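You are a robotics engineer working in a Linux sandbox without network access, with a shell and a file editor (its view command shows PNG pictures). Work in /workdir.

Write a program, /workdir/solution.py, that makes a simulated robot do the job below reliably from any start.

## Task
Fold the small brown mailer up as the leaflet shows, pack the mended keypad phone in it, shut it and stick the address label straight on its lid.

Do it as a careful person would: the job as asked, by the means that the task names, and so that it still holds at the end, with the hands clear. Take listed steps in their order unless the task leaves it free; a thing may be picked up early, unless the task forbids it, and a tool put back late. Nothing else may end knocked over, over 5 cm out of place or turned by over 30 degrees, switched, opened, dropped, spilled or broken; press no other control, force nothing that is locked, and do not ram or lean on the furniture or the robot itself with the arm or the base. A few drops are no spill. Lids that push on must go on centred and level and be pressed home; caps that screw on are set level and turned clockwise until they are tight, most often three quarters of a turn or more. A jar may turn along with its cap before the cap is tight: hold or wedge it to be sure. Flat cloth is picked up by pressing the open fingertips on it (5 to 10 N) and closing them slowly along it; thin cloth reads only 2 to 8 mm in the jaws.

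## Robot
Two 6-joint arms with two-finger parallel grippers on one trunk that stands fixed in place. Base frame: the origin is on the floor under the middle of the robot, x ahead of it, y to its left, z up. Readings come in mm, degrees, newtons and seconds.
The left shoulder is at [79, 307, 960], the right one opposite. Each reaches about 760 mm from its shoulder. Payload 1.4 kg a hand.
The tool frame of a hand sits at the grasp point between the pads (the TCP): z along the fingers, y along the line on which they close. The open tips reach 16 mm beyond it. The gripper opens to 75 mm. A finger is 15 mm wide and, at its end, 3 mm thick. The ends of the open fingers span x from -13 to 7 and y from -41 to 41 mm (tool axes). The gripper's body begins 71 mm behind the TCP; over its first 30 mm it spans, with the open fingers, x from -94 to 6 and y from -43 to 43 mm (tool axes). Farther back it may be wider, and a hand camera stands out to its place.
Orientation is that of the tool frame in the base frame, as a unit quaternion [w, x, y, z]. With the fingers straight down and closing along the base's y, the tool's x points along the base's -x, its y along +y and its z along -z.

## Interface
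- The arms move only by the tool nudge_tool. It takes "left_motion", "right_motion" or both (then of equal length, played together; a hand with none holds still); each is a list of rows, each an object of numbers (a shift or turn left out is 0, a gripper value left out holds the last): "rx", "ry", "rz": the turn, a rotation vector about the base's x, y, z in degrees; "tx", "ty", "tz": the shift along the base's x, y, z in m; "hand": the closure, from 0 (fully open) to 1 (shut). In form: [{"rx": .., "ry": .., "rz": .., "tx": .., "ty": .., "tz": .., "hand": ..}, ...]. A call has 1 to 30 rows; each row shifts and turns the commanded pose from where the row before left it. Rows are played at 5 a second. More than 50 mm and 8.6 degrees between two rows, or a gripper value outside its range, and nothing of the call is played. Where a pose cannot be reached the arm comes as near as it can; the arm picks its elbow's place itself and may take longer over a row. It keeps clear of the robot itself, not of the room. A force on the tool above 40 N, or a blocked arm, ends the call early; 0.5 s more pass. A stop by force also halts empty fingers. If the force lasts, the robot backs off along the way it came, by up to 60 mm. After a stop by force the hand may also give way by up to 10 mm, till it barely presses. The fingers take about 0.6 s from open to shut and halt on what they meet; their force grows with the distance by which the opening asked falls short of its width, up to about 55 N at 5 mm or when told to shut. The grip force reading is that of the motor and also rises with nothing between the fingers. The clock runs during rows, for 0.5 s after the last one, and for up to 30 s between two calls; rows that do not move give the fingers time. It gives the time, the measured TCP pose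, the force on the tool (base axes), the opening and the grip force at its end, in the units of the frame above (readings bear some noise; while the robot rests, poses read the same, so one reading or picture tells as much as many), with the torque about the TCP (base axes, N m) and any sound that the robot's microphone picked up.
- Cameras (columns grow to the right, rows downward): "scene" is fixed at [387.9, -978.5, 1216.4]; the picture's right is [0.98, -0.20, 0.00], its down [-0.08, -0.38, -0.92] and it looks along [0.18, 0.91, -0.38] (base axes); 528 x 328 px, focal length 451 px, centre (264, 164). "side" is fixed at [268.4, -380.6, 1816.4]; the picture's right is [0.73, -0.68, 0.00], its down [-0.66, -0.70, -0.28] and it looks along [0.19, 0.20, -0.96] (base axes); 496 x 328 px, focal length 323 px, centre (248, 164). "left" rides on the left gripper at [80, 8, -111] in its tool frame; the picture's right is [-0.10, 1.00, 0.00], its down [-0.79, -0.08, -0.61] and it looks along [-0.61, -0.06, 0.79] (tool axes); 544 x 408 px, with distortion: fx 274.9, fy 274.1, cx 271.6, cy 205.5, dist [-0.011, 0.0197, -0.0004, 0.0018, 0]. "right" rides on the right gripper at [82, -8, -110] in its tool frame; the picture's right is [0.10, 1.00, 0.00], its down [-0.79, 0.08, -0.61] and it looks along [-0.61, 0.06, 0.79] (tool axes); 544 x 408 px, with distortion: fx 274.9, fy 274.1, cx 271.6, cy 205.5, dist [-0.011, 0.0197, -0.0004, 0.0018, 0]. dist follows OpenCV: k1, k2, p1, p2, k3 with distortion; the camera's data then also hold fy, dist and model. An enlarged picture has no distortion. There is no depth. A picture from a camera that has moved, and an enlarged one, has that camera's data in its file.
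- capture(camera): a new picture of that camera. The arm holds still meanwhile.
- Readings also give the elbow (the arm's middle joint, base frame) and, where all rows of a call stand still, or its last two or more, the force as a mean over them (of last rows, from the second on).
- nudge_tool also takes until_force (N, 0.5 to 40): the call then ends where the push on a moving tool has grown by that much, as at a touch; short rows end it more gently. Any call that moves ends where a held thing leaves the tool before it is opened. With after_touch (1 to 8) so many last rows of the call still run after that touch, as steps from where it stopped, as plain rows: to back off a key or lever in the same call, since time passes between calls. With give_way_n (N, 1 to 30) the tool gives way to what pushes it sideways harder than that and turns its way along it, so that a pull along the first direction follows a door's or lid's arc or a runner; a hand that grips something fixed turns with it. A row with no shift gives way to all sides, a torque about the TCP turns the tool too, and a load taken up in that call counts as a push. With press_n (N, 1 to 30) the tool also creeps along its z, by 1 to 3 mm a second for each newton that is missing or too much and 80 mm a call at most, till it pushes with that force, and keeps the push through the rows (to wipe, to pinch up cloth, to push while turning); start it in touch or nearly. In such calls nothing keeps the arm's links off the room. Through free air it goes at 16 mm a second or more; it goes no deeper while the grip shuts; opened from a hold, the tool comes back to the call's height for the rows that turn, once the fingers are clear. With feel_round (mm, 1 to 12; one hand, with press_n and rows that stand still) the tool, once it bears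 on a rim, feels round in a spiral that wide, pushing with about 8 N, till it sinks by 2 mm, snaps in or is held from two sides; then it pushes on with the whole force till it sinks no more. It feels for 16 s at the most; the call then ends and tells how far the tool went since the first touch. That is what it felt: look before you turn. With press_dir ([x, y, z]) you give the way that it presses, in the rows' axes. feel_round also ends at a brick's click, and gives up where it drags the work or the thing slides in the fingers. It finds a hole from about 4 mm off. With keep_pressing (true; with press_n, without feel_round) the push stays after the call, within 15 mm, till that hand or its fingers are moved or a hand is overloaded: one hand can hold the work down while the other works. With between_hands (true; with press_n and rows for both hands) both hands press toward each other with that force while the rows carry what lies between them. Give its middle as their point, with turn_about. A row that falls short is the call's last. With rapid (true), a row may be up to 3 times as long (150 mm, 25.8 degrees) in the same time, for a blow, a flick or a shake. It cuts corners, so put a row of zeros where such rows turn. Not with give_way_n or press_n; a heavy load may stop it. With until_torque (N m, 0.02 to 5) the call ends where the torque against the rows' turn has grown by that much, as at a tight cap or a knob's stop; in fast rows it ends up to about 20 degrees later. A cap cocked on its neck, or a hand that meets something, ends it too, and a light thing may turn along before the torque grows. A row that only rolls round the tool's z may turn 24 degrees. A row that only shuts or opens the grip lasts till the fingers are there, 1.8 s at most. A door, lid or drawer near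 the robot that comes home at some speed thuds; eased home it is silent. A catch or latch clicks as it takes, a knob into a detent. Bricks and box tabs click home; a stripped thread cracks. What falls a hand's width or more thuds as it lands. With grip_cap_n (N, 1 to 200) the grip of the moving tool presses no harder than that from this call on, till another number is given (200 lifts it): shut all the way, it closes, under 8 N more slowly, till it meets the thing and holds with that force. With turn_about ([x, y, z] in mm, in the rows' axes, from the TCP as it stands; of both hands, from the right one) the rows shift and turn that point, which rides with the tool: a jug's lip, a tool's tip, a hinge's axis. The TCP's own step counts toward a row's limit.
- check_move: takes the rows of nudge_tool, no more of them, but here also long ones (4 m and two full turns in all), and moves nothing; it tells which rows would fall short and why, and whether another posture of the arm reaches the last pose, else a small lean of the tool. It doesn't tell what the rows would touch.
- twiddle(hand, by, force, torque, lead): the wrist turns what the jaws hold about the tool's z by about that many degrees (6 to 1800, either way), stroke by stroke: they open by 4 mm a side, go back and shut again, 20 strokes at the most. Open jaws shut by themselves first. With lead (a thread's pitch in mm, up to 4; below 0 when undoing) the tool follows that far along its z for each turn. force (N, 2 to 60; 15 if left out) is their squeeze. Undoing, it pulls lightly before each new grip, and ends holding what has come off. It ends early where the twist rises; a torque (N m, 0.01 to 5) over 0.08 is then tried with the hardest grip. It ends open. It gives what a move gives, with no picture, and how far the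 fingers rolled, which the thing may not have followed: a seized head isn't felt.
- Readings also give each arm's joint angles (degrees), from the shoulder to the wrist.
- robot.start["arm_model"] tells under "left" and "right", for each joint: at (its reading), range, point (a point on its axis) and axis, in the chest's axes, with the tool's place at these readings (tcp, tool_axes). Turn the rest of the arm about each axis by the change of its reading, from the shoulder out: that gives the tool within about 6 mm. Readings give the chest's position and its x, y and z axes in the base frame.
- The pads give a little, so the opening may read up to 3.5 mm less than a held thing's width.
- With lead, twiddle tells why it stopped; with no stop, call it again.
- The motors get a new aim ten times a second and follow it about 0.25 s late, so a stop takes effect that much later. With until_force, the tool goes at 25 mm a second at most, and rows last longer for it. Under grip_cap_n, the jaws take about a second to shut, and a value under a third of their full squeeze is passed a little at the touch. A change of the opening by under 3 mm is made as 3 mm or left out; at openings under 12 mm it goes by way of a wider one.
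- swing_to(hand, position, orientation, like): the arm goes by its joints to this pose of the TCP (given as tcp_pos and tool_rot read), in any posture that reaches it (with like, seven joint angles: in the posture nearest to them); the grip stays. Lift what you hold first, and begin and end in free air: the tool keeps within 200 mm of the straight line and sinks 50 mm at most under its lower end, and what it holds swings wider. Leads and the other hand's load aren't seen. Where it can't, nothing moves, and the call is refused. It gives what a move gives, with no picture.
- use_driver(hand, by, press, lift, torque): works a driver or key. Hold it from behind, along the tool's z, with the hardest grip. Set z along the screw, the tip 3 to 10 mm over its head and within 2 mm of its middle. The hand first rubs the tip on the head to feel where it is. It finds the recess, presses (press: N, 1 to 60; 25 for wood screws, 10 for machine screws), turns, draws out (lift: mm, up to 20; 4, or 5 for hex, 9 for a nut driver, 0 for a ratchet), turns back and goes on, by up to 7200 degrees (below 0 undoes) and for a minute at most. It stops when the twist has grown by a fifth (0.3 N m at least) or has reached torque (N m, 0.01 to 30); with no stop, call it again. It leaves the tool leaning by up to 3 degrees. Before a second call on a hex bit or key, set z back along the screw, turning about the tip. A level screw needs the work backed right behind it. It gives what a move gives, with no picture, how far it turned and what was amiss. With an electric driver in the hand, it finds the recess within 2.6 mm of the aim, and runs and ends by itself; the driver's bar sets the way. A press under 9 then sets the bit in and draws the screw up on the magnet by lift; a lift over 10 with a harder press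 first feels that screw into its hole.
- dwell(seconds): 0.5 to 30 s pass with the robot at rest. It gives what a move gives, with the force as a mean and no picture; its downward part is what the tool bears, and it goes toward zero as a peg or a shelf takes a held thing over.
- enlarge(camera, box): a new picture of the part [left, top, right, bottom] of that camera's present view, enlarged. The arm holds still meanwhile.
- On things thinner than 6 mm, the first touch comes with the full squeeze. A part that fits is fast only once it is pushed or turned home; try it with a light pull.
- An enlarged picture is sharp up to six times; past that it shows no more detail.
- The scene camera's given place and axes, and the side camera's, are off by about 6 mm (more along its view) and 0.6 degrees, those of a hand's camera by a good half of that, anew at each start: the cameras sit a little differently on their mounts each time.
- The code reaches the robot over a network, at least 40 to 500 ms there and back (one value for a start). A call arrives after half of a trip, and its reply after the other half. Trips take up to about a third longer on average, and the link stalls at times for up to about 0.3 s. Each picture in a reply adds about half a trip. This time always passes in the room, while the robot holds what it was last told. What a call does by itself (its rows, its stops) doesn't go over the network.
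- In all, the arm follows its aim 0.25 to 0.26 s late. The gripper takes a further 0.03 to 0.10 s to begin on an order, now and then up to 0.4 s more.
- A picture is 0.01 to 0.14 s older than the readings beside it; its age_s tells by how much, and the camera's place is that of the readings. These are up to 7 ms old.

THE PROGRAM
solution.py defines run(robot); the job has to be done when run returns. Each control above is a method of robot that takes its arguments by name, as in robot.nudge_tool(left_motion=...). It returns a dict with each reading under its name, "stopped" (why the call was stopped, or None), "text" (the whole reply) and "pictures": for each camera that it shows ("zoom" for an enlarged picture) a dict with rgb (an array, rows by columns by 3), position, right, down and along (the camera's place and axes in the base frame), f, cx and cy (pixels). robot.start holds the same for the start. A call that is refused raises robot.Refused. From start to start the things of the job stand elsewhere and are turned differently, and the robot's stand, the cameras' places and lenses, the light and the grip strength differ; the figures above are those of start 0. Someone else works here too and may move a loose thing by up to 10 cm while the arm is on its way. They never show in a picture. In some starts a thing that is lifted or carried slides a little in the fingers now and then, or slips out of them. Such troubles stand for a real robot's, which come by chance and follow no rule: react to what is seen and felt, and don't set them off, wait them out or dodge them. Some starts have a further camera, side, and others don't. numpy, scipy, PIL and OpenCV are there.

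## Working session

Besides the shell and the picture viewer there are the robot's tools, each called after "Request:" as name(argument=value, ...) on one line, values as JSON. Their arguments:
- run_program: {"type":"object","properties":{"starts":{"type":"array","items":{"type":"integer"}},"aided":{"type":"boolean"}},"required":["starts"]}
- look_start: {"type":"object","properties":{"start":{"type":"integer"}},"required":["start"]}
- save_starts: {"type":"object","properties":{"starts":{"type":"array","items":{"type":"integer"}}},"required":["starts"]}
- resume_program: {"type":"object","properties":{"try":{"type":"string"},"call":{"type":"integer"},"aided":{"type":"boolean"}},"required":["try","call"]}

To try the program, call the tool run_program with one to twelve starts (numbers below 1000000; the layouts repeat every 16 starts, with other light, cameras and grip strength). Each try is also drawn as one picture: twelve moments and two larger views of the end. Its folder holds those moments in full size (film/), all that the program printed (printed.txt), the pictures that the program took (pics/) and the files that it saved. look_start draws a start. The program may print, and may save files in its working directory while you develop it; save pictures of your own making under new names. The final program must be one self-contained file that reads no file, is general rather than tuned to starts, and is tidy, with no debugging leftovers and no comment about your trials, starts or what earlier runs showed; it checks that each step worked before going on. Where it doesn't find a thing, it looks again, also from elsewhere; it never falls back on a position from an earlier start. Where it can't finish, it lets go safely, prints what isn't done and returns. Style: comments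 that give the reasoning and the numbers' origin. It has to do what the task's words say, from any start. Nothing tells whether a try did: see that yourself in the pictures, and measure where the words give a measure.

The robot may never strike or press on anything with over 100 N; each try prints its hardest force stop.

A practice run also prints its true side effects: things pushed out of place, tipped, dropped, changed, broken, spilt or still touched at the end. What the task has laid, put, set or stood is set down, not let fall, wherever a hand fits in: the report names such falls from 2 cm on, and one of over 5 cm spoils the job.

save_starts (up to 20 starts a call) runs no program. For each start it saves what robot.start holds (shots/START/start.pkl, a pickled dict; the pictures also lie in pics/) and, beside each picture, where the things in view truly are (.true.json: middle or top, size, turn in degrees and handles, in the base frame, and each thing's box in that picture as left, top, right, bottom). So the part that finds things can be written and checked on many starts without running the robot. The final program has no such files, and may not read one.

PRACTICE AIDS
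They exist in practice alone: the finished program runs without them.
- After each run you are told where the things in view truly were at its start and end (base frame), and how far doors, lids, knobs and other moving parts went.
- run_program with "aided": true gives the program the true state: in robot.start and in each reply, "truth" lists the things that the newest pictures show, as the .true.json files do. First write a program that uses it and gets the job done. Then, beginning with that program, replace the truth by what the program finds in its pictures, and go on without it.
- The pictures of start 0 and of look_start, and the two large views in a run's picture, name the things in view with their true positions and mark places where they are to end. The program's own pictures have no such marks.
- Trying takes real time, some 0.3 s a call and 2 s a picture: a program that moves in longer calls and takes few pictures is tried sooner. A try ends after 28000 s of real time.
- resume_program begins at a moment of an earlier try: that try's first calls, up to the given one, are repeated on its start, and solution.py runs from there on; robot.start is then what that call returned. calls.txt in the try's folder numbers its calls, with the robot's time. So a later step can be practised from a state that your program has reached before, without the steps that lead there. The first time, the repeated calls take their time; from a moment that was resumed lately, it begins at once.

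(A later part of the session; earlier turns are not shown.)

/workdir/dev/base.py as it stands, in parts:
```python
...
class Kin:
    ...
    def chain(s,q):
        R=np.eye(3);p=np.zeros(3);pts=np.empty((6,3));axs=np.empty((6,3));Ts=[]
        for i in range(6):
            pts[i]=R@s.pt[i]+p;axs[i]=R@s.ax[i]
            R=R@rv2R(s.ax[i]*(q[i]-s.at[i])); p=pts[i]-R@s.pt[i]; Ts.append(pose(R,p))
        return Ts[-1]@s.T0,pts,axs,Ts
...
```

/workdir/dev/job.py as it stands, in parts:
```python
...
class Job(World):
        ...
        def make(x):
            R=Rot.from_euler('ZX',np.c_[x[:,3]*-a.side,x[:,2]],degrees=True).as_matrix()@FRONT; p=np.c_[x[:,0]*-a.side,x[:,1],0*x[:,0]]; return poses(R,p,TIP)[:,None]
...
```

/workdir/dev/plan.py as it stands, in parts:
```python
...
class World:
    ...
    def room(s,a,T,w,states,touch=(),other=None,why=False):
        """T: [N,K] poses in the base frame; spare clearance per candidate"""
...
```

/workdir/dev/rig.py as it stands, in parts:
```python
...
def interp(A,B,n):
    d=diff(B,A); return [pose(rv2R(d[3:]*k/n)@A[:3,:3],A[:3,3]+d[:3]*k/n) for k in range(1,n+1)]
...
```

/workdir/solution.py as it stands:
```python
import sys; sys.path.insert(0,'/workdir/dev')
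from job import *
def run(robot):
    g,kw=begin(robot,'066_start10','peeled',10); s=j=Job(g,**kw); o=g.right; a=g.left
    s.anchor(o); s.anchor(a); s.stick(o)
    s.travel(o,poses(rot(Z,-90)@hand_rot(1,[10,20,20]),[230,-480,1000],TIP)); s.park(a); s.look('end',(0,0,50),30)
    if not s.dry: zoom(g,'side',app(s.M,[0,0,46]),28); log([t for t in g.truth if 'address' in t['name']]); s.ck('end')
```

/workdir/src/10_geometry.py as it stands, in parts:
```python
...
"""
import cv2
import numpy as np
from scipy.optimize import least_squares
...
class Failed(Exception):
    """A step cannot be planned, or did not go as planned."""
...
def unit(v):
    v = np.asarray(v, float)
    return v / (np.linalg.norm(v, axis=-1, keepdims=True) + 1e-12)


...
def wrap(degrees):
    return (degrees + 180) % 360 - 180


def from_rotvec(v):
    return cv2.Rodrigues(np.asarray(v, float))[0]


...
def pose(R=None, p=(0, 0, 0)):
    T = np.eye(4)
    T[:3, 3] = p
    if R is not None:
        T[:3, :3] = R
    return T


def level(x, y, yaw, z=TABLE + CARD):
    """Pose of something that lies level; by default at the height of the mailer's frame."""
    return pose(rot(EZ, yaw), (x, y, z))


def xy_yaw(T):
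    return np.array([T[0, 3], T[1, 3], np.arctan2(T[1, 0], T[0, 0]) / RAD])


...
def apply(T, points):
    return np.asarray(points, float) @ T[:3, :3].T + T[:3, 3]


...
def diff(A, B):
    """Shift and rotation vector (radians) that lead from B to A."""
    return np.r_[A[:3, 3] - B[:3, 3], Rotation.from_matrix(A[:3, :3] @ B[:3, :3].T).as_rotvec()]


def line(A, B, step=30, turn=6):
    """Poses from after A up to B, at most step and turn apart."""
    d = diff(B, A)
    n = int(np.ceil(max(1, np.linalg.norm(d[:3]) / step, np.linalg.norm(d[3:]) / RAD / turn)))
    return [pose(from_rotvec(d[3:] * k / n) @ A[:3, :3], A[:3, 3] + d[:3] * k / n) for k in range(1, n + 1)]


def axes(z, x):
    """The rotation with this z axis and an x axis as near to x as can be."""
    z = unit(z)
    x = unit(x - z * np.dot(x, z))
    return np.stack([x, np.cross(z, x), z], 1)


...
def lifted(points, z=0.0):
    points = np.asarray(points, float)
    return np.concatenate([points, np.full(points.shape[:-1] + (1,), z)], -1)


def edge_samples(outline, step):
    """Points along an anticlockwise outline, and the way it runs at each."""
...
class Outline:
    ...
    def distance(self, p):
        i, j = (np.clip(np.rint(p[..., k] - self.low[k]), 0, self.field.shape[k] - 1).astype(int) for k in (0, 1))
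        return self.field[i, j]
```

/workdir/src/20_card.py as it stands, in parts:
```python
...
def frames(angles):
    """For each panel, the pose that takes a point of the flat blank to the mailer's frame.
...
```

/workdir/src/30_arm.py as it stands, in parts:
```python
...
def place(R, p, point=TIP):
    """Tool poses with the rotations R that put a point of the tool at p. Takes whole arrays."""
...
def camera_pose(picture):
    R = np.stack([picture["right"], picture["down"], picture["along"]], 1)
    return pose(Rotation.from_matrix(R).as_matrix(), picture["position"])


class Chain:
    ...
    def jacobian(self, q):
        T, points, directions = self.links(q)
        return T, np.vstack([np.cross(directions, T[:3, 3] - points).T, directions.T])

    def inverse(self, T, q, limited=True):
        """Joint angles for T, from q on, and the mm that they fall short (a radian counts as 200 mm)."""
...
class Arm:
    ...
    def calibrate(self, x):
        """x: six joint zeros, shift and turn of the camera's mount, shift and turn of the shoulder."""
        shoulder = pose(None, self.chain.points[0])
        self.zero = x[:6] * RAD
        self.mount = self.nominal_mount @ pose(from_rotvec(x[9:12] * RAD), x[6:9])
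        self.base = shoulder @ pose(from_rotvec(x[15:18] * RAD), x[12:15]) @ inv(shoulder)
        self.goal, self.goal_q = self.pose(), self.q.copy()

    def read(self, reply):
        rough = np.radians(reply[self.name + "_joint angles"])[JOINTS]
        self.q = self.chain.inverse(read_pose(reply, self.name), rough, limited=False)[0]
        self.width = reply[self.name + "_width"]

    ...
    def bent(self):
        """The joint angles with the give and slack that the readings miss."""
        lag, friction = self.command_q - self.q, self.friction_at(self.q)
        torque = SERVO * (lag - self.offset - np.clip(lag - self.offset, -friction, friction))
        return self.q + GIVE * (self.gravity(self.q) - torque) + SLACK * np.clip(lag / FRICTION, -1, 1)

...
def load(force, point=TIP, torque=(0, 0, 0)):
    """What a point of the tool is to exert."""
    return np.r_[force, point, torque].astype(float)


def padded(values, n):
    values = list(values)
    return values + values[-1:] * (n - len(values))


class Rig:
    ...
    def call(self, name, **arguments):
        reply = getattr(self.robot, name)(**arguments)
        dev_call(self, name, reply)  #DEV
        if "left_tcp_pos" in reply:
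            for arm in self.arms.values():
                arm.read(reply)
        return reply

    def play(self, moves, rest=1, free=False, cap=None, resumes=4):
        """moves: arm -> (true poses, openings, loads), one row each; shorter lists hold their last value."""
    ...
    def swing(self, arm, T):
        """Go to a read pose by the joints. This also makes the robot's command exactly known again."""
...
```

```bash
cd /workdir/src && cat > 40_room.py <<'EOF'


# ---------------------------------------------------------------------------------------------------- clearance
AHEAD = rot(EZ, -90)  # the mailer's axes when its front faces the robot
UPRIGHT = axes(-EZ, -EY)  # fingers down, closing along X, the camera toward the mailer's front


def hand_turn(side, angles):
    """The tool's rotation in the mailer's axes, for arrays of (lean, back, spin).

    From UPRIGHT, spin swings the camera to the hand's own side, lean tips the wrist to that side, and back tips
    it toward the mailer's front.
    """
    angles = np.asarray(angles, float)
    turns = Rotation.from_euler("XYZ", angles.reshape(-1, 3)[:, [1, 0, 2]] * (1, side, side), degrees=True)
    return (turns.as_matrix() @ UPRIGHT).reshape(angles.shape[:-1] + (3, 3))


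def posture(arm, T):
    """Closed-form inverse kinematics for whole arrays of poses, with the link lengths of the arm model.

    Gives the degrees that are left to the nearest joint limit, and points along forearm and wrist.
    """
    upper, fore, wrist_link, s = 264.0, 252.2, 74.0, -arm.side
    shoulder, R = np.array([60, 300 * s, 960.0]), T[..., :3, :3]
    wrist = R @ (-44, 0, -166.3) + T[..., :3, 3] - shoulder
    x, z, outward = R[..., 0], R[..., 2], unit(wrist * (1, 1, 0))
    pitch = np.arctan2((z * outward).sum(-1), z[..., 2]) % (2 * np.pi)
    along = outward * np.sin(pitch)[..., None] + EZ * np.cos(pitch)[..., None]
    across = outward * np.cos(pitch)[..., None] - EZ * np.sin(pitch)[..., None]
    knuckle = wrist - wrist_link * along
    r, h = (knuckle * outward).sum(-1) - 20, knuckle[..., 2]
    bend = np.arccos(np.clip((r * r + h * h - upper ** 2 - fore ** 2) / (2 * upper * fore), -1, 1))
    lift = np.arctan2(r, h) - np.arctan2(fore * np.sin(bend), upper + fore * np.cos(bend))
    q = np.stack([-s * np.arctan2(wrist[..., 1], wrist[..., 0]), lift, bend + 13.76 * RAD,
                  pitch - lift - bend - 13.76 * RAD, np.arccos(np.clip(-s * (z * np.cross(EZ, outward)).sum(-1), -1, 1)),
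                  np.arctan2((x * np.cross(-s * z, across)).sum(-1), (x * across).sum(-1))], -1)
    margin = np.minimum(q - arm.chain.limits[:, 0], arm.chain.limits[:, 1] - q).min(-1) / RAD
    margin = np.minimum(margin, (upper + fore - np.hypot(r, h)) / 2)
    elbow = outward * (20 + upper * np.sin(lift))[..., None] + EZ * upper * np.cos(lift)[..., None]
    points = [wrist - across * 45, wrist - across * 70] + [knuckle + (elbow - knuckle) * t for t in np.linspace(0, 1, 6)]
    return margin, np.stack(points, -2) + shoulder


def hand_spheres():
    """The shut hand as spheres: centre, radius, the finger it moves with (-1, 0, 1), and the gap it should keep."""
    spheres = []
    for finger in (-1, 1):
        for z in (13, 5, -5, -17, -30, -44, -60):  # a finger thickens toward its root, and its -x side slopes out
            r = 1.5 + (16 - z) * 0.1
            back = -5 if z > 10 else -13 - max(0, 4 - z) * 1.05
            spheres += [(x, finger * r, z, r + 1, finger, 3 * (z < -10))
                        for x in np.linspace(6 - r, back + r, int(max(2, (6 - back) / max(2 * r, 8) + 1)))]
    spheres += [(x, y, -85, 15, 0, 6) for x in (-80, -56, -32, -8) for y in (-30, -10, 10, 30)]  # rail
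    spheres += [(-44, 0, z, 31, 0, 10) for z in (-110, -135, -160, -185)]  # motor
    spheres += [(x, 0, -113, 7, 0, 12) for x in (0, 20, 40, 60)] + [(88, 0, -120, 22, 0, 8)]  # camera on its stalk
    return np.array(spheres)


HAND = hand_spheres()
RADIUS = np.r_[HAND[:, 3], 33, 33, 42, [40] * 5]  # the hand's spheres, then those of wrist and forearm
KEEP = np.r_[HAND[:, 5], [12] * 8]  # 0 marks the fingertips
FINGER = np.r_[HAND[:, 4] != 0, [False] * 8]


def body(arm, T, opening):
    """The centres of the arm's spheres at the poses T, and the margin to its joint limits."""
    margin, links = posture(arm, T)
    local = HAND[:, :3] + np.asarray(opening, float)[..., None, None] / 2 * HAND[:, 4:5] * EY
    return np.concatenate([local @ np.swapaxes(T[..., :3, :3], -1, -2) + T[..., None, :3, 3], links], -2), margin


def swept(arm, T, opening):
    """The space that an arm takes up over the poses T: a search tree for each size of sphere."""
    centres = body(arm, np.asarray(T), opening)[0].reshape(-1, len(RADIUS), 3)
    sizes = (0, 5, 10, 15, 22, 33, 42)
    return [(cKDTree(centres[:, (RADIUS > low) & (RADIUS <= high)].reshape(-1, 3)), high)
            for low, high in zip(sizes, sizes[1:])]


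def block_gap(points, block):
    T, half = block
    return np.linalg.norm(np.maximum(np.abs(apply(inv(T), points)) - half, 0), axis=-1)


class Room:
    """What is known of the things on the bench, and the search for hand poses that keep clear of them."""

    def __init__(self):
        self.M = None  # the mailer's pose
        self.angles = dict.fromkeys(CREASES, 0.0)
        self.blocks = {"trunk": (pose(None, (0, 0, 426)), np.array([162, 900, 426]))}  # pose and half sizes

    def state(self, **changes):
        return {**self.angles, **changes}

    def spot(self, name, x, y, off, changes):
        """The point `off` mm off the outer face of a panel, at (x, y) of the flat blank, in the mailer's frame."""
        return apply(frames(self.state(**changes))[name], (x, y, -CARD - off))

    def gaps(self, arm, T, opening, states=None, touch=(), other=()):
        """Spare room of each candidate path T[n], by what limits it. states: the creases at each pose of the paths.

        The fingers may meet the panels in `touch`; `other` is the space swept by the other arm.
        """
        centres, margin = body(arm, T, opening)
        need = RADIUS + KEEP
        gaps = {"reach": (margin - 6).min(-1) * 1.5, "bench": (centres[..., 2] - TABLE - need)[..., KEEP > 0].min((1, 2))}
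        for name, block in self.blocks.items():
            gaps[name] = (block_gap(centres, block) - need - 10).min((1, 2))
        states = [] if self.M is None else states or [self.angles]
        for k, angles in enumerate(states):
            points = centres[:, k:k + 1] if len(states) > 1 else centres
            for name, F in frames(angles).items():
                if F[2, 2] > 0.999 and abs(F[2, 3]) < CARD:  # it lies on the bench
                    continue
                p = apply(inv(self.M @ F), points)
                gap = np.hypot(np.maximum(PANELS[name].outline.distance(p), 0),
                               np.maximum(np.abs(p[..., 2] + CARD / 2) - CARD / 2, 0)) - need
                gap = np.where(KEEP == 0, 99, gap + 12 * FINGER) if name in touch else gap + 8 * (KEEP == 0)
                gaps[name] = np.minimum(gaps.get(name, 99), gap.min((1, 2)))
        for tree, radius in other:
            gap = (tree.query(centres, distance_upper_bound=100)[0] - radius - RADIUS - 14).min((1, 2))
            gaps["other arm"] = np.minimum(gaps.get("other arm", 99), gap)
        return gaps

    def spare(self, *arguments, **options):
        return np.min(list(self.gaps(*arguments, **options).values()), 0)

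    def best(self, arm, make, like, span, opening, states=None, touch=(), other=(), pull=6):
        """Searches like +- span for the numbers whose path make(x), in the mailer's frame, has the most room.

        10 mm to spare are enough; beyond that, numbers near `like` win. Gives the path and the numbers.
        """
        like, span, rng = np.array(like, float), np.array(span, float), np.random.default_rng(0)
        tries = np.vstack([0 * like, rng.uniform(-1, 1, (160, len(like))) * (span > 0)])
        for generation in range(5):
            if generation == 0 and self.spare(arm, self.M @ make(like[None]), opening, states, touch, other)[0] >= 10:
                kept = tries[:1]
                break
            spare = self.spare(arm, self.M @ make(like + tries * span), opening, states, touch, other)
            kept = tries[np.argsort(pull * np.sqrt((tries ** 2).mean(1)) - np.minimum(spare, 10))[:10]]
            noise = rng.normal(0, 0.25 * 0.7 ** generation, (80, len(like)))
            tries = np.vstack([kept, np.clip(np.repeat(kept, 8, 0) + noise, -1, 1) * (span > 0)])
        x = like + kept[0] * span
        path = make(x[None])
        gaps = {name: gap[0] for name, gap in self.gaps(arm, self.M @ path, opening, states, touch, other).items()}
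        dev_plan(self, arm, x, gaps)  #DEV
        if min(gaps.values()) < -15 or gaps["reach"] < -6:
            raise Failed(f"no room for the {arm.name} hand ({min(gaps, key=gaps.get)})")
        return path[0], x
EOF
cat > 45_moves.py <<'EOF'


# ---------------------------------------------------------------------------------------------------- moving
class Mover(Room):
    """Moves of the hands that all steps share."""

    def __init__(self, robot):
        super().__init__()
        self.rig = Rig(robot)
        self.arms = self.rig.arms

    def tip(self, arm, point=TIP):
        """Where a point of the tool is, in the mailer's frame."""
        return apply(inv(self.M) @ arm.pose(), point)

    def together(self, moves, **options):
        """moves: arm -> (poses, opening, force). Opening and force are one value or a list; None keeps the opening."""
        full = {}
        for arm, (path, opening, force) in moves.items():
            loads = [f if len(f) == 9 else load(f) for f in np.atleast_2d(np.zeros(3) if force is None else force)]
            full[arm] = (path, np.atleast_1d(arm.opening if opening is None else opening), loads)
        self.rig.play(full, **options)

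    def go(self, arm, path, opening=None, force=None, **options):
        self.together({arm: (path, opening, force)}, **options)

    def stay(self, arm, rows, opening=None, force=None, **options):
        self.go(arm, [arm.goal] * rows, opening, force, **options)

    def via(self, arm, keys, step=8, turn=5, opening=None, force=None, **options):
        """Straight from one key pose to the next."""
        path, openings = [arm.goal], [arm.opening]
        for T, width in zip(keys, np.broadcast_to(arm.opening if opening is None else opening, len(keys))):
            part = line(path[-1], T, step, turn)
            path += part
            openings += list(np.linspace(openings[-1], width, len(part) + 1)[1:])
        self.go(arm, path[1:], openings[1:], force, **options)

    def route(self, arm, goal, opening, other):
        """The shortest of some detours (higher, farther out, nearer) that is clear: poses, openings and spare room."""
        def numbers(T):
            back, lean, spin = Rotation.from_matrix(AHEAD.T @ T[:3, :3] @ UPRIGHT.T).as_euler("XYZ", degrees=True)
            return np.r_[apply(T, TIP), lean * arm.side, back, wrap(spin * arm.side - 30) + 30]  # as the wrist turns

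        def poses(x):
            return place(AHEAD @ hand_turn(arm.side, x[..., 3:]), x[..., :3])

        start, end, routes = numbers(arm.goal), numbers(goal), []
        for height in (0, 800, 850, 900, 960):
            a, b = (np.r_[x[:2], max(x[2], height), x[3:]] for x in (start, end))
            routes += [(start, a, (a + b) / 2 - (near, arm.side * out, 0, 0, 0, 0), b, end)
                       for out in (0, 80, 160) for near in (0, 90)]
        routes = np.array(routes)
        widths = np.array([arm.opening, arm.opening, (arm.opening + opening) / 2, opening, opening])
        t = np.linspace(0, 1, 7)[1:, None]
        samples = poses((routes[:, :-1, None] * (1 - t) + routes[:, 1:, None] * t).reshape(len(routes), -1, 6))
        sampled_widths = np.interp(np.arange(1, 25) / 6, range(5), widths)
        spare = self.spare(arm, samples[:1], sampled_widths, other=other)
        if spare[0] < 8:
            spare = self.spare(arm, samples, sampled_widths, other=other)
        lengths = np.linalg.norm(np.diff(routes[:len(spare), :, :3], axis=1), axis=-1).sum(1)
        k = np.argmax(np.minimum(spare, 8) - lengths / 100)
        path, openings = [], []
        for i, (a, b) in enumerate(zip(routes[k], routes[k][1:])):
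            n = int(np.ceil(max(np.linalg.norm((b - a)[:3]) / 40, np.abs(b - a)[3:].sum() / 9)))
            path += list(poses(np.linspace(a, b, n + 1)[1:])) if n else []
            openings += list(np.linspace(widths[i], widths[i + 1], n + 1)[1:])
        dev_route(self, arm, samples[k:k + 1], sampled_widths, other, spare[k])  #DEV
        return path or [goal], openings[:-1] + [opening], spare[k]

    def standing(self, arm):
        return swept(arm, [arm.goal], arm.opening)

    def travel(self, arm, goal, opening=None, **options):
        path, openings, spare = self.route(arm, goal, arm.opening if opening is None else opening,
                                           self.standing(self.arms[-arm.side]))
        if spare < -25:
            raise Failed(f"no way for the {arm.name} hand")
        self.go(arm, path, openings, **{"free": True, **options})

    def travel_both(self, goals, opening, **options):
        """goals: side -> pose. The hands go at the same time if they stay apart, else one after the other."""
        routes = {self.arms[side]: self.route(self.arms[side], T, opening, ()) for side, T in goals.items()}
        n = max(len(path) for path, _, _ in routes.values())
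        a, b = (body(arm, np.array(padded(path, n)), padded(widths, n))[0] for arm, (path, widths, _) in routes.items())
        apart = (np.linalg.norm(a[:, :, None] - b[:, None], axis=-1) - RADIUS - RADIUS[:, None]).min()
        if apart > 20 and min(spare for _, _, spare in routes.values()) > -25:
            self.together({arm: (path, widths, None) for arm, (path, widths, _) in routes.items()}, free=True, **options)
            return
        blocked = {s: self.route(self.arms[s], T, opening, self.standing(self.arms[-s]))[2] for s, T in goals.items()}
        for side in sorted(goals, key=blocked.get, reverse=True):
            self.travel(self.arms[side], goals[side], opening, **options)
EOF
cat > 50_views.py <<'EOF'


# ---------------------------------------------------------------------------------------------------- pictures
class View:
    """A picture and the true pose of its camera."""

    def __init__(self, picture, T):
        self.T, self.rgb = T, picture["rgb"].astype(np.float32)
        self.focal = np.array([picture["f"], picture.get("fy", picture["f"])])
        self.centre = np.array([picture["cx"], picture["cy"]])
        self.distortion = picture.get("dist", np.zeros(5))
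        self.size = np.array(self.rgb.shape[1::-1])
        smooth = cv2.GaussianBlur(self.rgb, (0, 0), 0.7)
        # The log of red over blue does not change with the light's strength: about 0 on grey things, 0.6 and more
        # on card, below -0.5 on the phone.
        self.warmth = np.log((smooth[..., 0] + 6) / (smooth[..., 2] + 6))
        self.light = smooth.mean(2)
        black = (smooth.max(2) < 62) & (np.abs(self.warmth) < 0.3)  # the robot's own parts, which hide things
        self.hidden = cv2.dilate(cv2.morphologyEx(np.uint8(black), cv2.MORPH_OPEN, np.ones((5, 5))), np.ones((7, 7))) * 1.0

    def project(self, points, T=None):
        """Pixels of points, with OpenCV's lens model. Points behind the camera land outside the picture."""
        p = apply(inv(self.T if T is None else T), points)
        xy = np.where(p[..., 2:] > 20, p[..., :2] / np.maximum(p[..., 2:], 20), 5.0)
        k1, k2, p1, p2, k3 = self.distortion
        r2 = np.minimum((xy ** 2).sum(-1, keepdims=True), 3)
        tangential = np.array([p2, p1])
        xy = xy * (1 + r2 * (k1 + r2 * (k2 + r2 * k3)) + 2 * (xy @ tangential)[..., None]) + r2 * tangential
        return xy * self.focal + self.centre

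    def inside(self, pixels, border=3):
        return ((pixels > border) & (pixels < self.size - border)).all(-1)

    @staticmethod
    def sample(image, pixels):
        """Values of an image between its pixels, whose middles lie at half numbers."""
        flat = np.float32(pixels.reshape(-1, 2) - 0.5)
        grid = np.resize(flat, (len(flat) // 1000 + 1, 1000, 2))  # remap takes no very long rows
        values = cv2.remap(np.float32(image), grid, None, cv2.INTER_LINEAR, borderMode=cv2.BORDER_REPLICATE)
        return values.reshape(-1, *image.shape[2:])[:len(flat)].reshape(pixels.shape[:-1] + image.shape[2:])

    def brown(self):
        """+1 where the picture shows card, -1 where it shows something else, 0 where the robot hides it."""
        return np.clip((self.warmth - 0.38) / 0.15, -1, 1) * (1 - self.hidden)

    def seen_from_above(self, image, grid):
        pixels = self.project(grid)
        return self.sample(image, pixels) * self.inside(pixels)

    def edges(self, image, points, along, reach, T=None):
        """Looks for the strongest fall of an image across an outline, within `reach` pixels to either side.

        Gives the pixels found, the outward normals there, and the height of the fall (0 where it cannot be seen).
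        """
        pixels = self.project(points, T)
        normal = unit(self.project(points + along, T) - pixels)[:, ::-1] * (-1, 1)
        steps = np.arange(-reach - 1, reach + 1.01, 0.25)
        probes = pixels[:, None] + steps[:, None] * normal[:, None]
        profile = self.sample(image, probes)
        fall, steps = (profile[:, :-8] - profile[:, 8:]) * (self.sample(self.hidden, probes)[:, 4:-4] < 0.5), steps[4:-4]
        height = fall.max(1, keepdims=True)
        weight = np.maximum(fall - 0.6 * height, 0) * (np.abs(steps - steps[fall.argmax(1), None]) < 2.5)
        found = pixels + normal * ((weight @ steps) / (weight.sum(1) + 1e-9))[:, None]
        return found, normal, height[:, 0] * self.inside(pixels, 4) * (self.sample(self.hidden, found) < 0.1)


def ground_grid(centre, half, z, pitch):
    """Points on a level, indexed [y, x] like an image."""
    xs, ys = (centre[k] + np.arange(-half[k], half[k] + 1, pitch) for k in (0, 1))
    return lifted(np.stack(np.meshgrid(xs, ys), -1), z)


def match_shape(evidence, grid, outline, yaws, rim):
    """Where an outline best covers positive evidence and has negative evidence in a rim round it.

    Gives the pose and the score, which is 1 if all of shape and rim agree.
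    """
    pitch = grid[0, 1, 0] - grid[0, 0, 0]
    middle = (outline.min(0) + outline.max(0)) / 2
    r = int((np.linalg.norm(outline - middle, axis=1).max() + rim) / pitch) + 1
    evidence, best = np.float32(np.pad(evidence, r)), (-np.inf, None)
    for yaw in yaws:
        R, shape = rot(EZ, yaw)[:2, :2], np.zeros((2 * r + 1, 2 * r + 1), np.uint8)
        cv2.fillPoly(shape, [np.int32(((outline - middle) @ R.T / pitch + r) * 16)], 1, shift=4)
        ring = (cv2.distanceTransform(1 - shape, cv2.DIST_L2, 3) <= rim / pitch) & (shape == 0)
        scores = cv2.matchTemplate(evidence, np.float32(shape / shape.sum() - ring / ring.sum()) / 2, cv2.TM_CCORR)
        _, score, _, (i, j) = cv2.minMaxLoc(scores)
        if score > best[0]:
            best = (score, level(*(grid[j, i, :2] - R @ middle), yaw, grid[0, 0, 2]))
    return best[1], best[0]


def find_blank(views):
    """The flat blank's rough pose anywhere on the bench, and how well it matches."""
    grid = ground_grid((450, 0), (400, 520), TABLE + CARD, 5)
    evidence = np.clip(sum(view.seen_from_above(view.brown(), grid) for view in views) / 2, -1, 1)
    return match_shape(evidence, grid, BLANK, range(-180, 180, 4), 25)


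BLANK_EDGE = edge_samples(BLANK, 4)


def camera_from_blank(view, M):
    """The camera's pose in the frame of the flat blank, and the information matrix of that fit; None if it fails.

    The pose read from the motors is some degrees off, so the blank is first matched as a whole.
    """
    grid = ground_grid(apply(M, (0, 70, 0)), (320, 320), TABLE + CARD, 4)
    yaw = xy_yaw(M)[2]
    rough, _ = match_shape(view.seen_from_above(view.brown(), grid), grid, BLANK, yaw + np.arange(-12, 13, 3), 25)
    T, (points, along) = inv(rough) @ view.T, BLANK_EDGE
    image = cv2.GaussianBlur(view.rgb[..., 0] - view.rgb[..., 2], (0, 0), 0.6)
    for reach in (24, 16, 10, 6, 4, 3, 3):
        found, normal, height = view.edges(image, points, along, reach, T)
        use = height > 12
        if use.sum() < 60:
            return None

        def misfit(x):
            pixels = view.project(points[use], T @ pose(from_rotvec(x[3:] / 200), x[:3]))
            return ((pixels - found[use]) * normal[use]).sum(1)

        fit = least_squares(misfit, np.zeros(6), loss="cauchy", f_scale=max(0.4, reach / 8))
        T = T @ pose(from_rotvec(fit.x[3:] / 200), fit.x[:3])
    dev_log("  blank fit", use.sum(), round(float(np.median(np.abs(fit.fun))), 2), verbose=True)  #DEV
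    return (T, fit.jac.T @ fit.jac) if np.median(np.abs(fit.fun)) < 0.3 and use.sum() > 100 else None


def calibrate_arms(arms, M, sightings):
    """Fits both arms' 18 numbers and the blank's pose to sightings (arm, joint angles, camera pose, information).

    Gives the blank's pose, and each sighting's remaining misfit in mm.
    """
    spread = np.r_[30, 30, 10, np.tile([2] * 6 + [3] * 3 + [0.3] * 3 + [10, 10, 5, 1, 1, 1], 2)]  # of the priors
    prior = np.r_[0, 0, 0, np.tile(np.eye(18)[16] * SHOULDER_TILT, 2)]
    first, x, start = {-1: 3, 1: 21}, prior.copy(), xy_yaw(M)
    for _ in range(5):
        M, rows, values, misfits = level(*(start + x[:3])), [np.diag(1 / spread)], [(prior - x) / spread], []
        for side, arm in arms.items():
            arm.calibrate(x[first[side]:first[side] + 18])
        for arm, q, seen, information in sightings:
            T, J = arm.chain.jacobian(q + arm.zero)
            camera = arm.base @ T @ arm.mount

            def at_camera(twists, origin):
                moved = twists[:3] + np.cross(twists[3:].T, camera[:3, 3] - origin).T
                return np.vstack([camera[:3, :3].T @ moved, camera[:3, :3].T @ twists[3:] * 200])

            free, by_joints = np.diag([1, 1, 1, RAD, RAD, RAD]), at_camera(J, (arm.base @ T)[:3, 3]) * RAD
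            slope = np.zeros((6, 39))
            slope[:, :3] = -at_camera(free[:, [0, 1, 5]], M[:3, 3])
            slope[:, first[arm.side]:first[arm.side] + 18] = np.hstack(
                [by_joints, np.diag([1, 1, 1] + [200 * RAD] * 3), at_camera(free, arm.chain.points[0])])
            error = diff(inv(camera) @ M @ seen, np.eye(4)) * (1, 1, 1, 200, 200, 200)
            # Edges are good to 0.6 pixels, and the joints to 0.05 degrees.
            noise = np.linalg.inv(information) * 0.6 ** 2 + by_joints @ by_joints.T * 0.05 ** 2 + np.eye(6) * 0.01
            whiten = np.linalg.inv(np.linalg.cholesky(noise))
            whiten /= np.sqrt(1 + (whiten @ error) @ (whiten @ error) / 400)  # a stray sighting counts little
            rows.append(whiten @ slope)
            values.append(whiten @ error)
            misfits.append(np.linalg.norm(apply(M @ seen @ inv(arm.mount), TIP) - apply(arm.base @ T, TIP)))
        x += np.linalg.lstsq(np.vstack(rows), np.concatenate(values), rcond=None)[0]
    dev_log("  cal", x[3:21], x[21:], verbose=True)  #DEV
    return M, np.array(misfits)
EOF
cat > 70_survey.py <<'EOF'


# ---------------------------------------------------------------------------------------------------- looking round
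class Surveyor(Mover):
    """Finds the things on the bench."""

    def picture(self, arm):
        return View(self.rig.call("capture", camera=arm.name)["pictures"][arm.name], arm.pose() @ arm.mount)

    def overview(self, back):
        """A picture from each hand, high over its half of the bench; the more `back`, the farther out it looks."""
        self.travel_both({side: place(AHEAD @ hand_turn(side, (0, back, 0)), (290 + 2 * back, -190 * side, 980))
                          for side in HANDS}, 0, cap=20, rest=2)
        return [self.picture(arm) for arm in self.arms.values()]

    def calibration_poses(self, arm, count, seed):
        """Poses that see the blank from 200 to 290 mm above it, with joint angles as unlike each other as can be."""
        rng, n = np.random.default_rng(seed), 1500
        R = AHEAD @ hand_turn(arm.side, rng.uniform((-20, -15, -30), (45, 45, 110), (n, 3)))
        sight = R @ (-0.45, 0, 0.89)  # a little above the middle of the picture, where the fingers are not
        target = apply(self.M, (0, 30, 0)) + lifted(rng.uniform(-40, 40, (n, 2)))
        T = place(R, target + sight * (rng.uniform(200, 290, n) / sight[:, 2])[:, None], arm.mount[:3, 3])
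        x, y, z = T[:, :3, 3].T
        T = T[(z > 870) & (z < 1050) & (x > 200) & (x < 500) & (np.abs(y) < 330)]  # above the feeder, short of the leaflet
        T = T[self.spare(arm, T[:, None], 0, other=self.standing(self.arms[-arm.side])) > 5][:60]
        if len(T) < count:
            raise Failed("the blank lies where the cameras cannot see it well")
        q = np.array([arm.chain.inverse(t, arm.q)[0] for t in T])
        scaled = (q - q.mean(0)) / q.std(0)
        chosen = [np.argmax((scaled ** 2).sum(1))]
        while len(chosen) < count:
            chosen.append(np.argmax(np.min([((scaled - scaled[k]) ** 2).sum(1) for k in chosen], 0)))
        return T[sorted(chosen, key=lambda k: q[k, 5])]

    def aside(self, side):
        return place(AHEAD @ hand_turn(side, (10, 10, 20)), (290, -420 * side, 960))

    def survey(self):
        for arm in self.arms.values():
            self.rig.swing(arm, arm.command)
        views = self.overview(5) + self.overview(35)
        fixed = [View(p, camera_pose(p)) for name, p in self.rig.robot.start["pictures"].items() if name not in HANDS.values()]
        dev_dump("overview", views, fixed)  #DEV
        self.M, score = find_blank(views + fixed)
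        dev_truth(self, "blank %.2f" % score)  #DEV
        sightings, close = [], []
        for side, arm in self.arms.items():
            self.travel_both({-side: self.aside(-side), side: arm.goal}, 0)
            for T in self.calibration_poses(arm, 7, 0):
                self.travel(arm, T, rest=2)
                view = self.picture(arm)
                fit = camera_from_blank(view, self.M)
                dev_dump("cal", view, side, arm.bent(), fit)  #DEV
                if fit:
                    sightings.append((arm, arm.bent(), *fit))
                    close.append(view)
        self.M, misfits = calibrate_arms(self.arms, self.M, sightings)
        dev_log("  misfits", misfits, "friction", *[a.friction / RAD for a in self.arms.values()], "offset", *[a.offset / RAD for a in self.arms.values()])  #DEV
        dev_truth(self, "calibrated")  #DEV
        views = self.overview(5) + self.overview(35)
        dev_dump("overview2", views, self.M)  #DEV
        dev_checkpoint(self, "cal")  #DEV


def run(robot):
    job = Surveyor(robot)
    job.survey()
EOF
cat > /workdir/dev/devtools.py <<'EOF'
import numpy as np, pickle, time, os, sys, traceback
np.set_printoptions(precision=1,suppress=True,linewidth=220)
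class D: calls=0; truth={}; t=0; t0=time.time(); c0=time.process_time(); dumps=[]; mod=None; dry=False; verbose=False; plans=[]; quiet=False
def dev_log(*a,verbose=False):
    if D.quiet: return
    with open('verbose.txt' if verbose else 'log.txt','a') as f: print(*a,file=f)
SHORT={'right ':'R','left ':'L','front ':'f','back ':'b','inner wall':'in','outer wall':'out','wall top':'top','lid wing':'wing','tuck flap':'tuck','fwall':'front','bwall':'back'}
def short(n):
    n=n[19:]
    for k,v in SHORT.items(): n=n.replace(k,v)
    return n
def dev_call(rig,name,r):
    D.calls+=1; D.t=r.get('t',D.t)
    if name in('capture','enlarge'):
        for t in r.get('truth') or []: D.truth[t['name']]=dict(t,call=D.calls)
    else:
        note=[l for l in r.get('text','').split('\n') if l and not l.startswith(('t:','left_','right_','chest','stops so far')) and 'joints allow' not in l]
        if note: dev_log('  note#%d'%D.calls,' | '.join(note)[:300])
def true_state(age=4):
    A={};m=None
    for n,t in D.truth.items():
        if D.calls-t['call']>=age: continue
        if 'now' in t: A[short(n)]=t['now']
        if n=='small brown mailer': m=np.r_[t['centre'][:2],t['yaw']]
    return m,A
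def clock(): return '#%d t%.0f wall%.0f cpu%.0f'%(D.calls,D.t,time.time()-D.t0,time.process_time()-D.c0)
def dev_truth(job,tag):
    m,A=true_state(); M=job.M; e=np.array([M[0,3],M[1,3],np.degrees(np.arctan2(M[1,0],M[0,0]))])
    s=' '.join('%s=%d%s'%(k,round(v),'(%+d)'%round(v-A[k]) if k in A and abs(v-A[k])>=2.5 else '' if k in A or not A else '?') for k,v in job.angles.items() if abs(v)>=2.5 or abs(A.get(k,0))>=2.5)
    dev_log('[%s %s]'%(tag,clock()),e,'' if m is None else 'err %s'%((e-m+180)%360-180),s)
def plain(x):
    if type(x).__name__=='View': return dict(rgb=x.rgb.astype(np.uint8),f=x.focal[0],fy=x.focal[1],cx=x.centre[0],cy=x.centre[1],dist=x.distortion,T=x.T)
    if isinstance(x,(list,tuple)): return [plain(v) for v in x]
    return x
def dev_dump(tag,*a):
    if D.dry: return
    with open('dump.pkl','ab') as f: pickle.dump((tag,D.calls,plain(a),dict(D.truth)),f)
def dev_plan(job,arm,x,gaps):
    w=sorted(gaps.items(),key=lambda kv:kv[1])[:3]; who=sys._getframe(2).f_code.co_name; D.plans.append((who,w[0][1],w[0][0],gaps['reach']))
    dev_log('  plan',who,arm.name,np.rint(x).astype(int),' '.join('%s %d'%(k,min(v,99)) for k,v in w),verbose=w[0][1]>-8)
def dev_route(job,arm,T,w,other,spare):
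    if spare<-3:
        g=job.gaps(arm,T,w,other=other); k=min(g,key=lambda k:g[k][0]); dev_log('  route',arm.name,k,int(g[k][0]),sys._getframe(3).f_code.co_name,verbose=spare>-10)
def dev_checkpoint(job,tag=''):
    if D.dry: return
    S={k:v for k,v in vars(job).items() if k not in('rig','arms')}
    arms={s:{k:v for k,v in vars(a).items() if k!='chain'} for s,a in job.arms.items()}
    pickle.dump((S,arms,D.calls),open('ck_%d.pkl'%D.calls,'wb')); dev_log('== ck',tag,D.calls,verbose=True)
def dev_restore(cls,robot,path):
    import types
    mod=sys.modules[cls.__module__] if cls.__module__ in sys.modules else None
    start=pickle.load(open('/workdir/shots/0/start.pkl','rb')); job=cls(types.SimpleNamespace(start=start)); job.rig.robot=robot
    S,arms,D.calls=pickle.load(open(path,'rb')); vars(job).update(S)
    for s,a in job.arms.items(): vars(a).update(arms[s])
    return job
def dumps(path):
    out=[]
    with open(path+'/dump.pkl','rb') as f:
        while True:
            try: out.append(pickle.load(f))
            except EOFError: return out
EOF
cat > /workdir/tools/build.py <<'EOF'
"""build.py [final] [main.py]: joins src/*.py into solution.py"""
import sys,glob,re
final='final' in sys.argv; extra=[a for a in sys.argv[1:] if a.endswith('.py')]
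text=''.join(open(f).read() for f in sorted(glob.glob('/workdir/src/*.py')))
dev=text.replace('import cv2\n',"import sys; sys.path.insert(0,'/workdir/dev')\nfrom devtools import *\nimport cv2\n",1)
open('/workdir/dev/sol.py','w').write(dev)
if final: out=''.join(l for l in text.splitlines(True) if not l.rstrip().endswith('#DEV'))
else: out=dev+''.join('\n\n'+open(f).read() for f in extra)
compile(out,'solution.py','exec')
if 'only' not in sys.argv: open('/workdir/solution.py','w').write(out)
print(len(out.splitlines()),'lines')
EOF
cd /workdir && cp solution.py dev/old_solution.py && python3 tools/build.py && cat > /tmp/t1.py <<'EOF'
import sys; sys.path.insert(0,'/workdir/dev')
from sol import *
import json,glob,types
class Fake:
    """follows the commands exactly"""
    def __init__(s,st): s.start=st
for S in range(16):
    st=pickle.load(open(f'/workdir/shots/{S}/start.pkl','rb'))
    tr=[t for f in glob.glob(f'/workdir/shots/{S}/pics/*.true.json') for t in json.load(open(f)) if t['name']=='small brown mailer'][0]
    vs=[View(p,camera_pose(p)) for n,p in st['pictures'].items() if n!='side']
    t=time.time(); M,sc=find_blank(vs); 
    j=Surveyor(Fake(st)); j.M=level(*tr['centre'][:2],tr['yaw']); n=[]
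    for side,a in j.arms.items():
        j.arms[-side].goal=j.aside(-side); n.append(len(j.calibration_poses(a,7,0)))
    print(S,xy_yaw(M)-[*tr['centre'][:2],tr['yaw']],round(sc,2),round(time.time()-t,1),n,posture(j.arms[1],j.aside(1))[0],[posture(j.arms[1],place(AHEAD @ hand_turn(1, (0, back, 0)), (290 + 2 * back, -190, 980)))[0] for back in (5,35)])
EOF
mkdir -p /tmp/dry && cd /tmp/dry && python3 /tmp/t1.py
```

```text
942 linesTraceback (most recent call last):
  File "/tmp/t1.py", line 9, in <module>
    tr=[t for f in glob.glob(f'/workdir/shots/{S}/pics/*.true.json') for t in json.load(open(f)) if t['name']=='small brown mailer'][0]
                                                                                                    ~^^^^^^^^
TypeError: string indices must be integers, not 'str'
```

```bash
cd /tmp/dry && wc -l /workdir/src/* && sed -i "s/for t in json.load(open(f)) if/for t in json.load(open(f))['things'] if/" /tmp/t1.py && python3 /tmp/t1.py
```

```text
  152 /workdir/src/10_geometry.py
   66 /workdir/src/20_card.py
  248 /workdir/src/30_arm.py
  151 /workdir/src/40_room.py
   92 /workdir/src/45_moves.py
  164 /workdir/src/50_views.py
   67 /workdir/src/70_survey.py
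  940 total
0 [ 6.8 -1.6  2. ] 0.47 0.5 [7, 7] 16.243538003333683 [np.float64(12.870213056797471), np.float64(44.2970499651533)]
1 [-6.   8.8  3. ] 0.32 0.5 [7, 7] 16.243538003333683 [np.float64(12.870213056797471), np.float64(44.2970499651533)]
2 [-5.6 14.6  3. ] 0.39 0.4 [7, 7] 16.243538003333683 [np.float64(12.870213056797471), np.float64(44.2970499651533)]
3 [ 5.  -3.3 -4. ] 0.63 0.3 [7, 7] 16.243538003333683 [np.float64(12.870213056797471), np.float64(44.2970499651533)]
4 [-10.8  -5.3   0. ] 0.29 0.5 [7, 7] 16.243538003333683 [np.float64(12.870213056797471), np.float64(44.2970499651533)]
5 [-11.7  -1.9  -2. ] 0.62 0.5 [7, 7] 16.243538003333683 [np.float64(12.870213056797471), np.float64(44.2970499651533)]
6 [-10.8  -4.7   2. ] 0.46 0.5 [7, 7] 16.243538003333683 [np.float64(12.870213056797471), np.float64(44.2970499651533)]
7 [ 10.7 -11.9  -2. ] 0.17 0.4 [7, 7] 16.243538003333683 [np.float64(12.870213056797471), np.float64(44.2970499651533)]
8 [17.2 -6.3  3. ] 0.58 0.4 [7, 7] 16.243538003333683 [np.float64(12.870213056797471), np.float64(44.2970499651533)]
9 [1.4 5.6 0. ] 0.75 0.4 [7, 7] 16.243538003333683 [np.float64(12.870213056797471), np.float64(44.2970499651533)]
10 [ 1.9 -1.7  2. ] 0.25 0.5 [7, 7] 16.243538003333683 [np.float64(12.870213056797471), np.float64(44.2970499651533)]
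11 [-4.2 -4.5  0. ] 0.56 0.5 [7, 7] 16.243538003333683 [np.float64(12.870213056797471), np.float64(44.2970499651533)]
12 [6.9 3.  1. ] 0.57 0.5 [7, 7] 16.243538003333683 [np.float64(12.870213056797471), np.float64(44.2970499651533)]
13 [ 1.9 -8.3  2. ] 0.51 0.4 [7, 7] 16.243538003333683 [np.float64(12.870213056797471), np.float64(44.2970499651533)]
14 [-5.1  1.3  1. ] 0.55 0.4 [7, 7] 16.243538003333683 [np.float64(12.870213056797471), np.float64(44.2970499651533)]
15 [2.6 7.  1. ] 0.43 0.4 [7, 7] 16.243538003333683 [np.float64(12.870213056797471), np.float64(44.2970499651533)]
```

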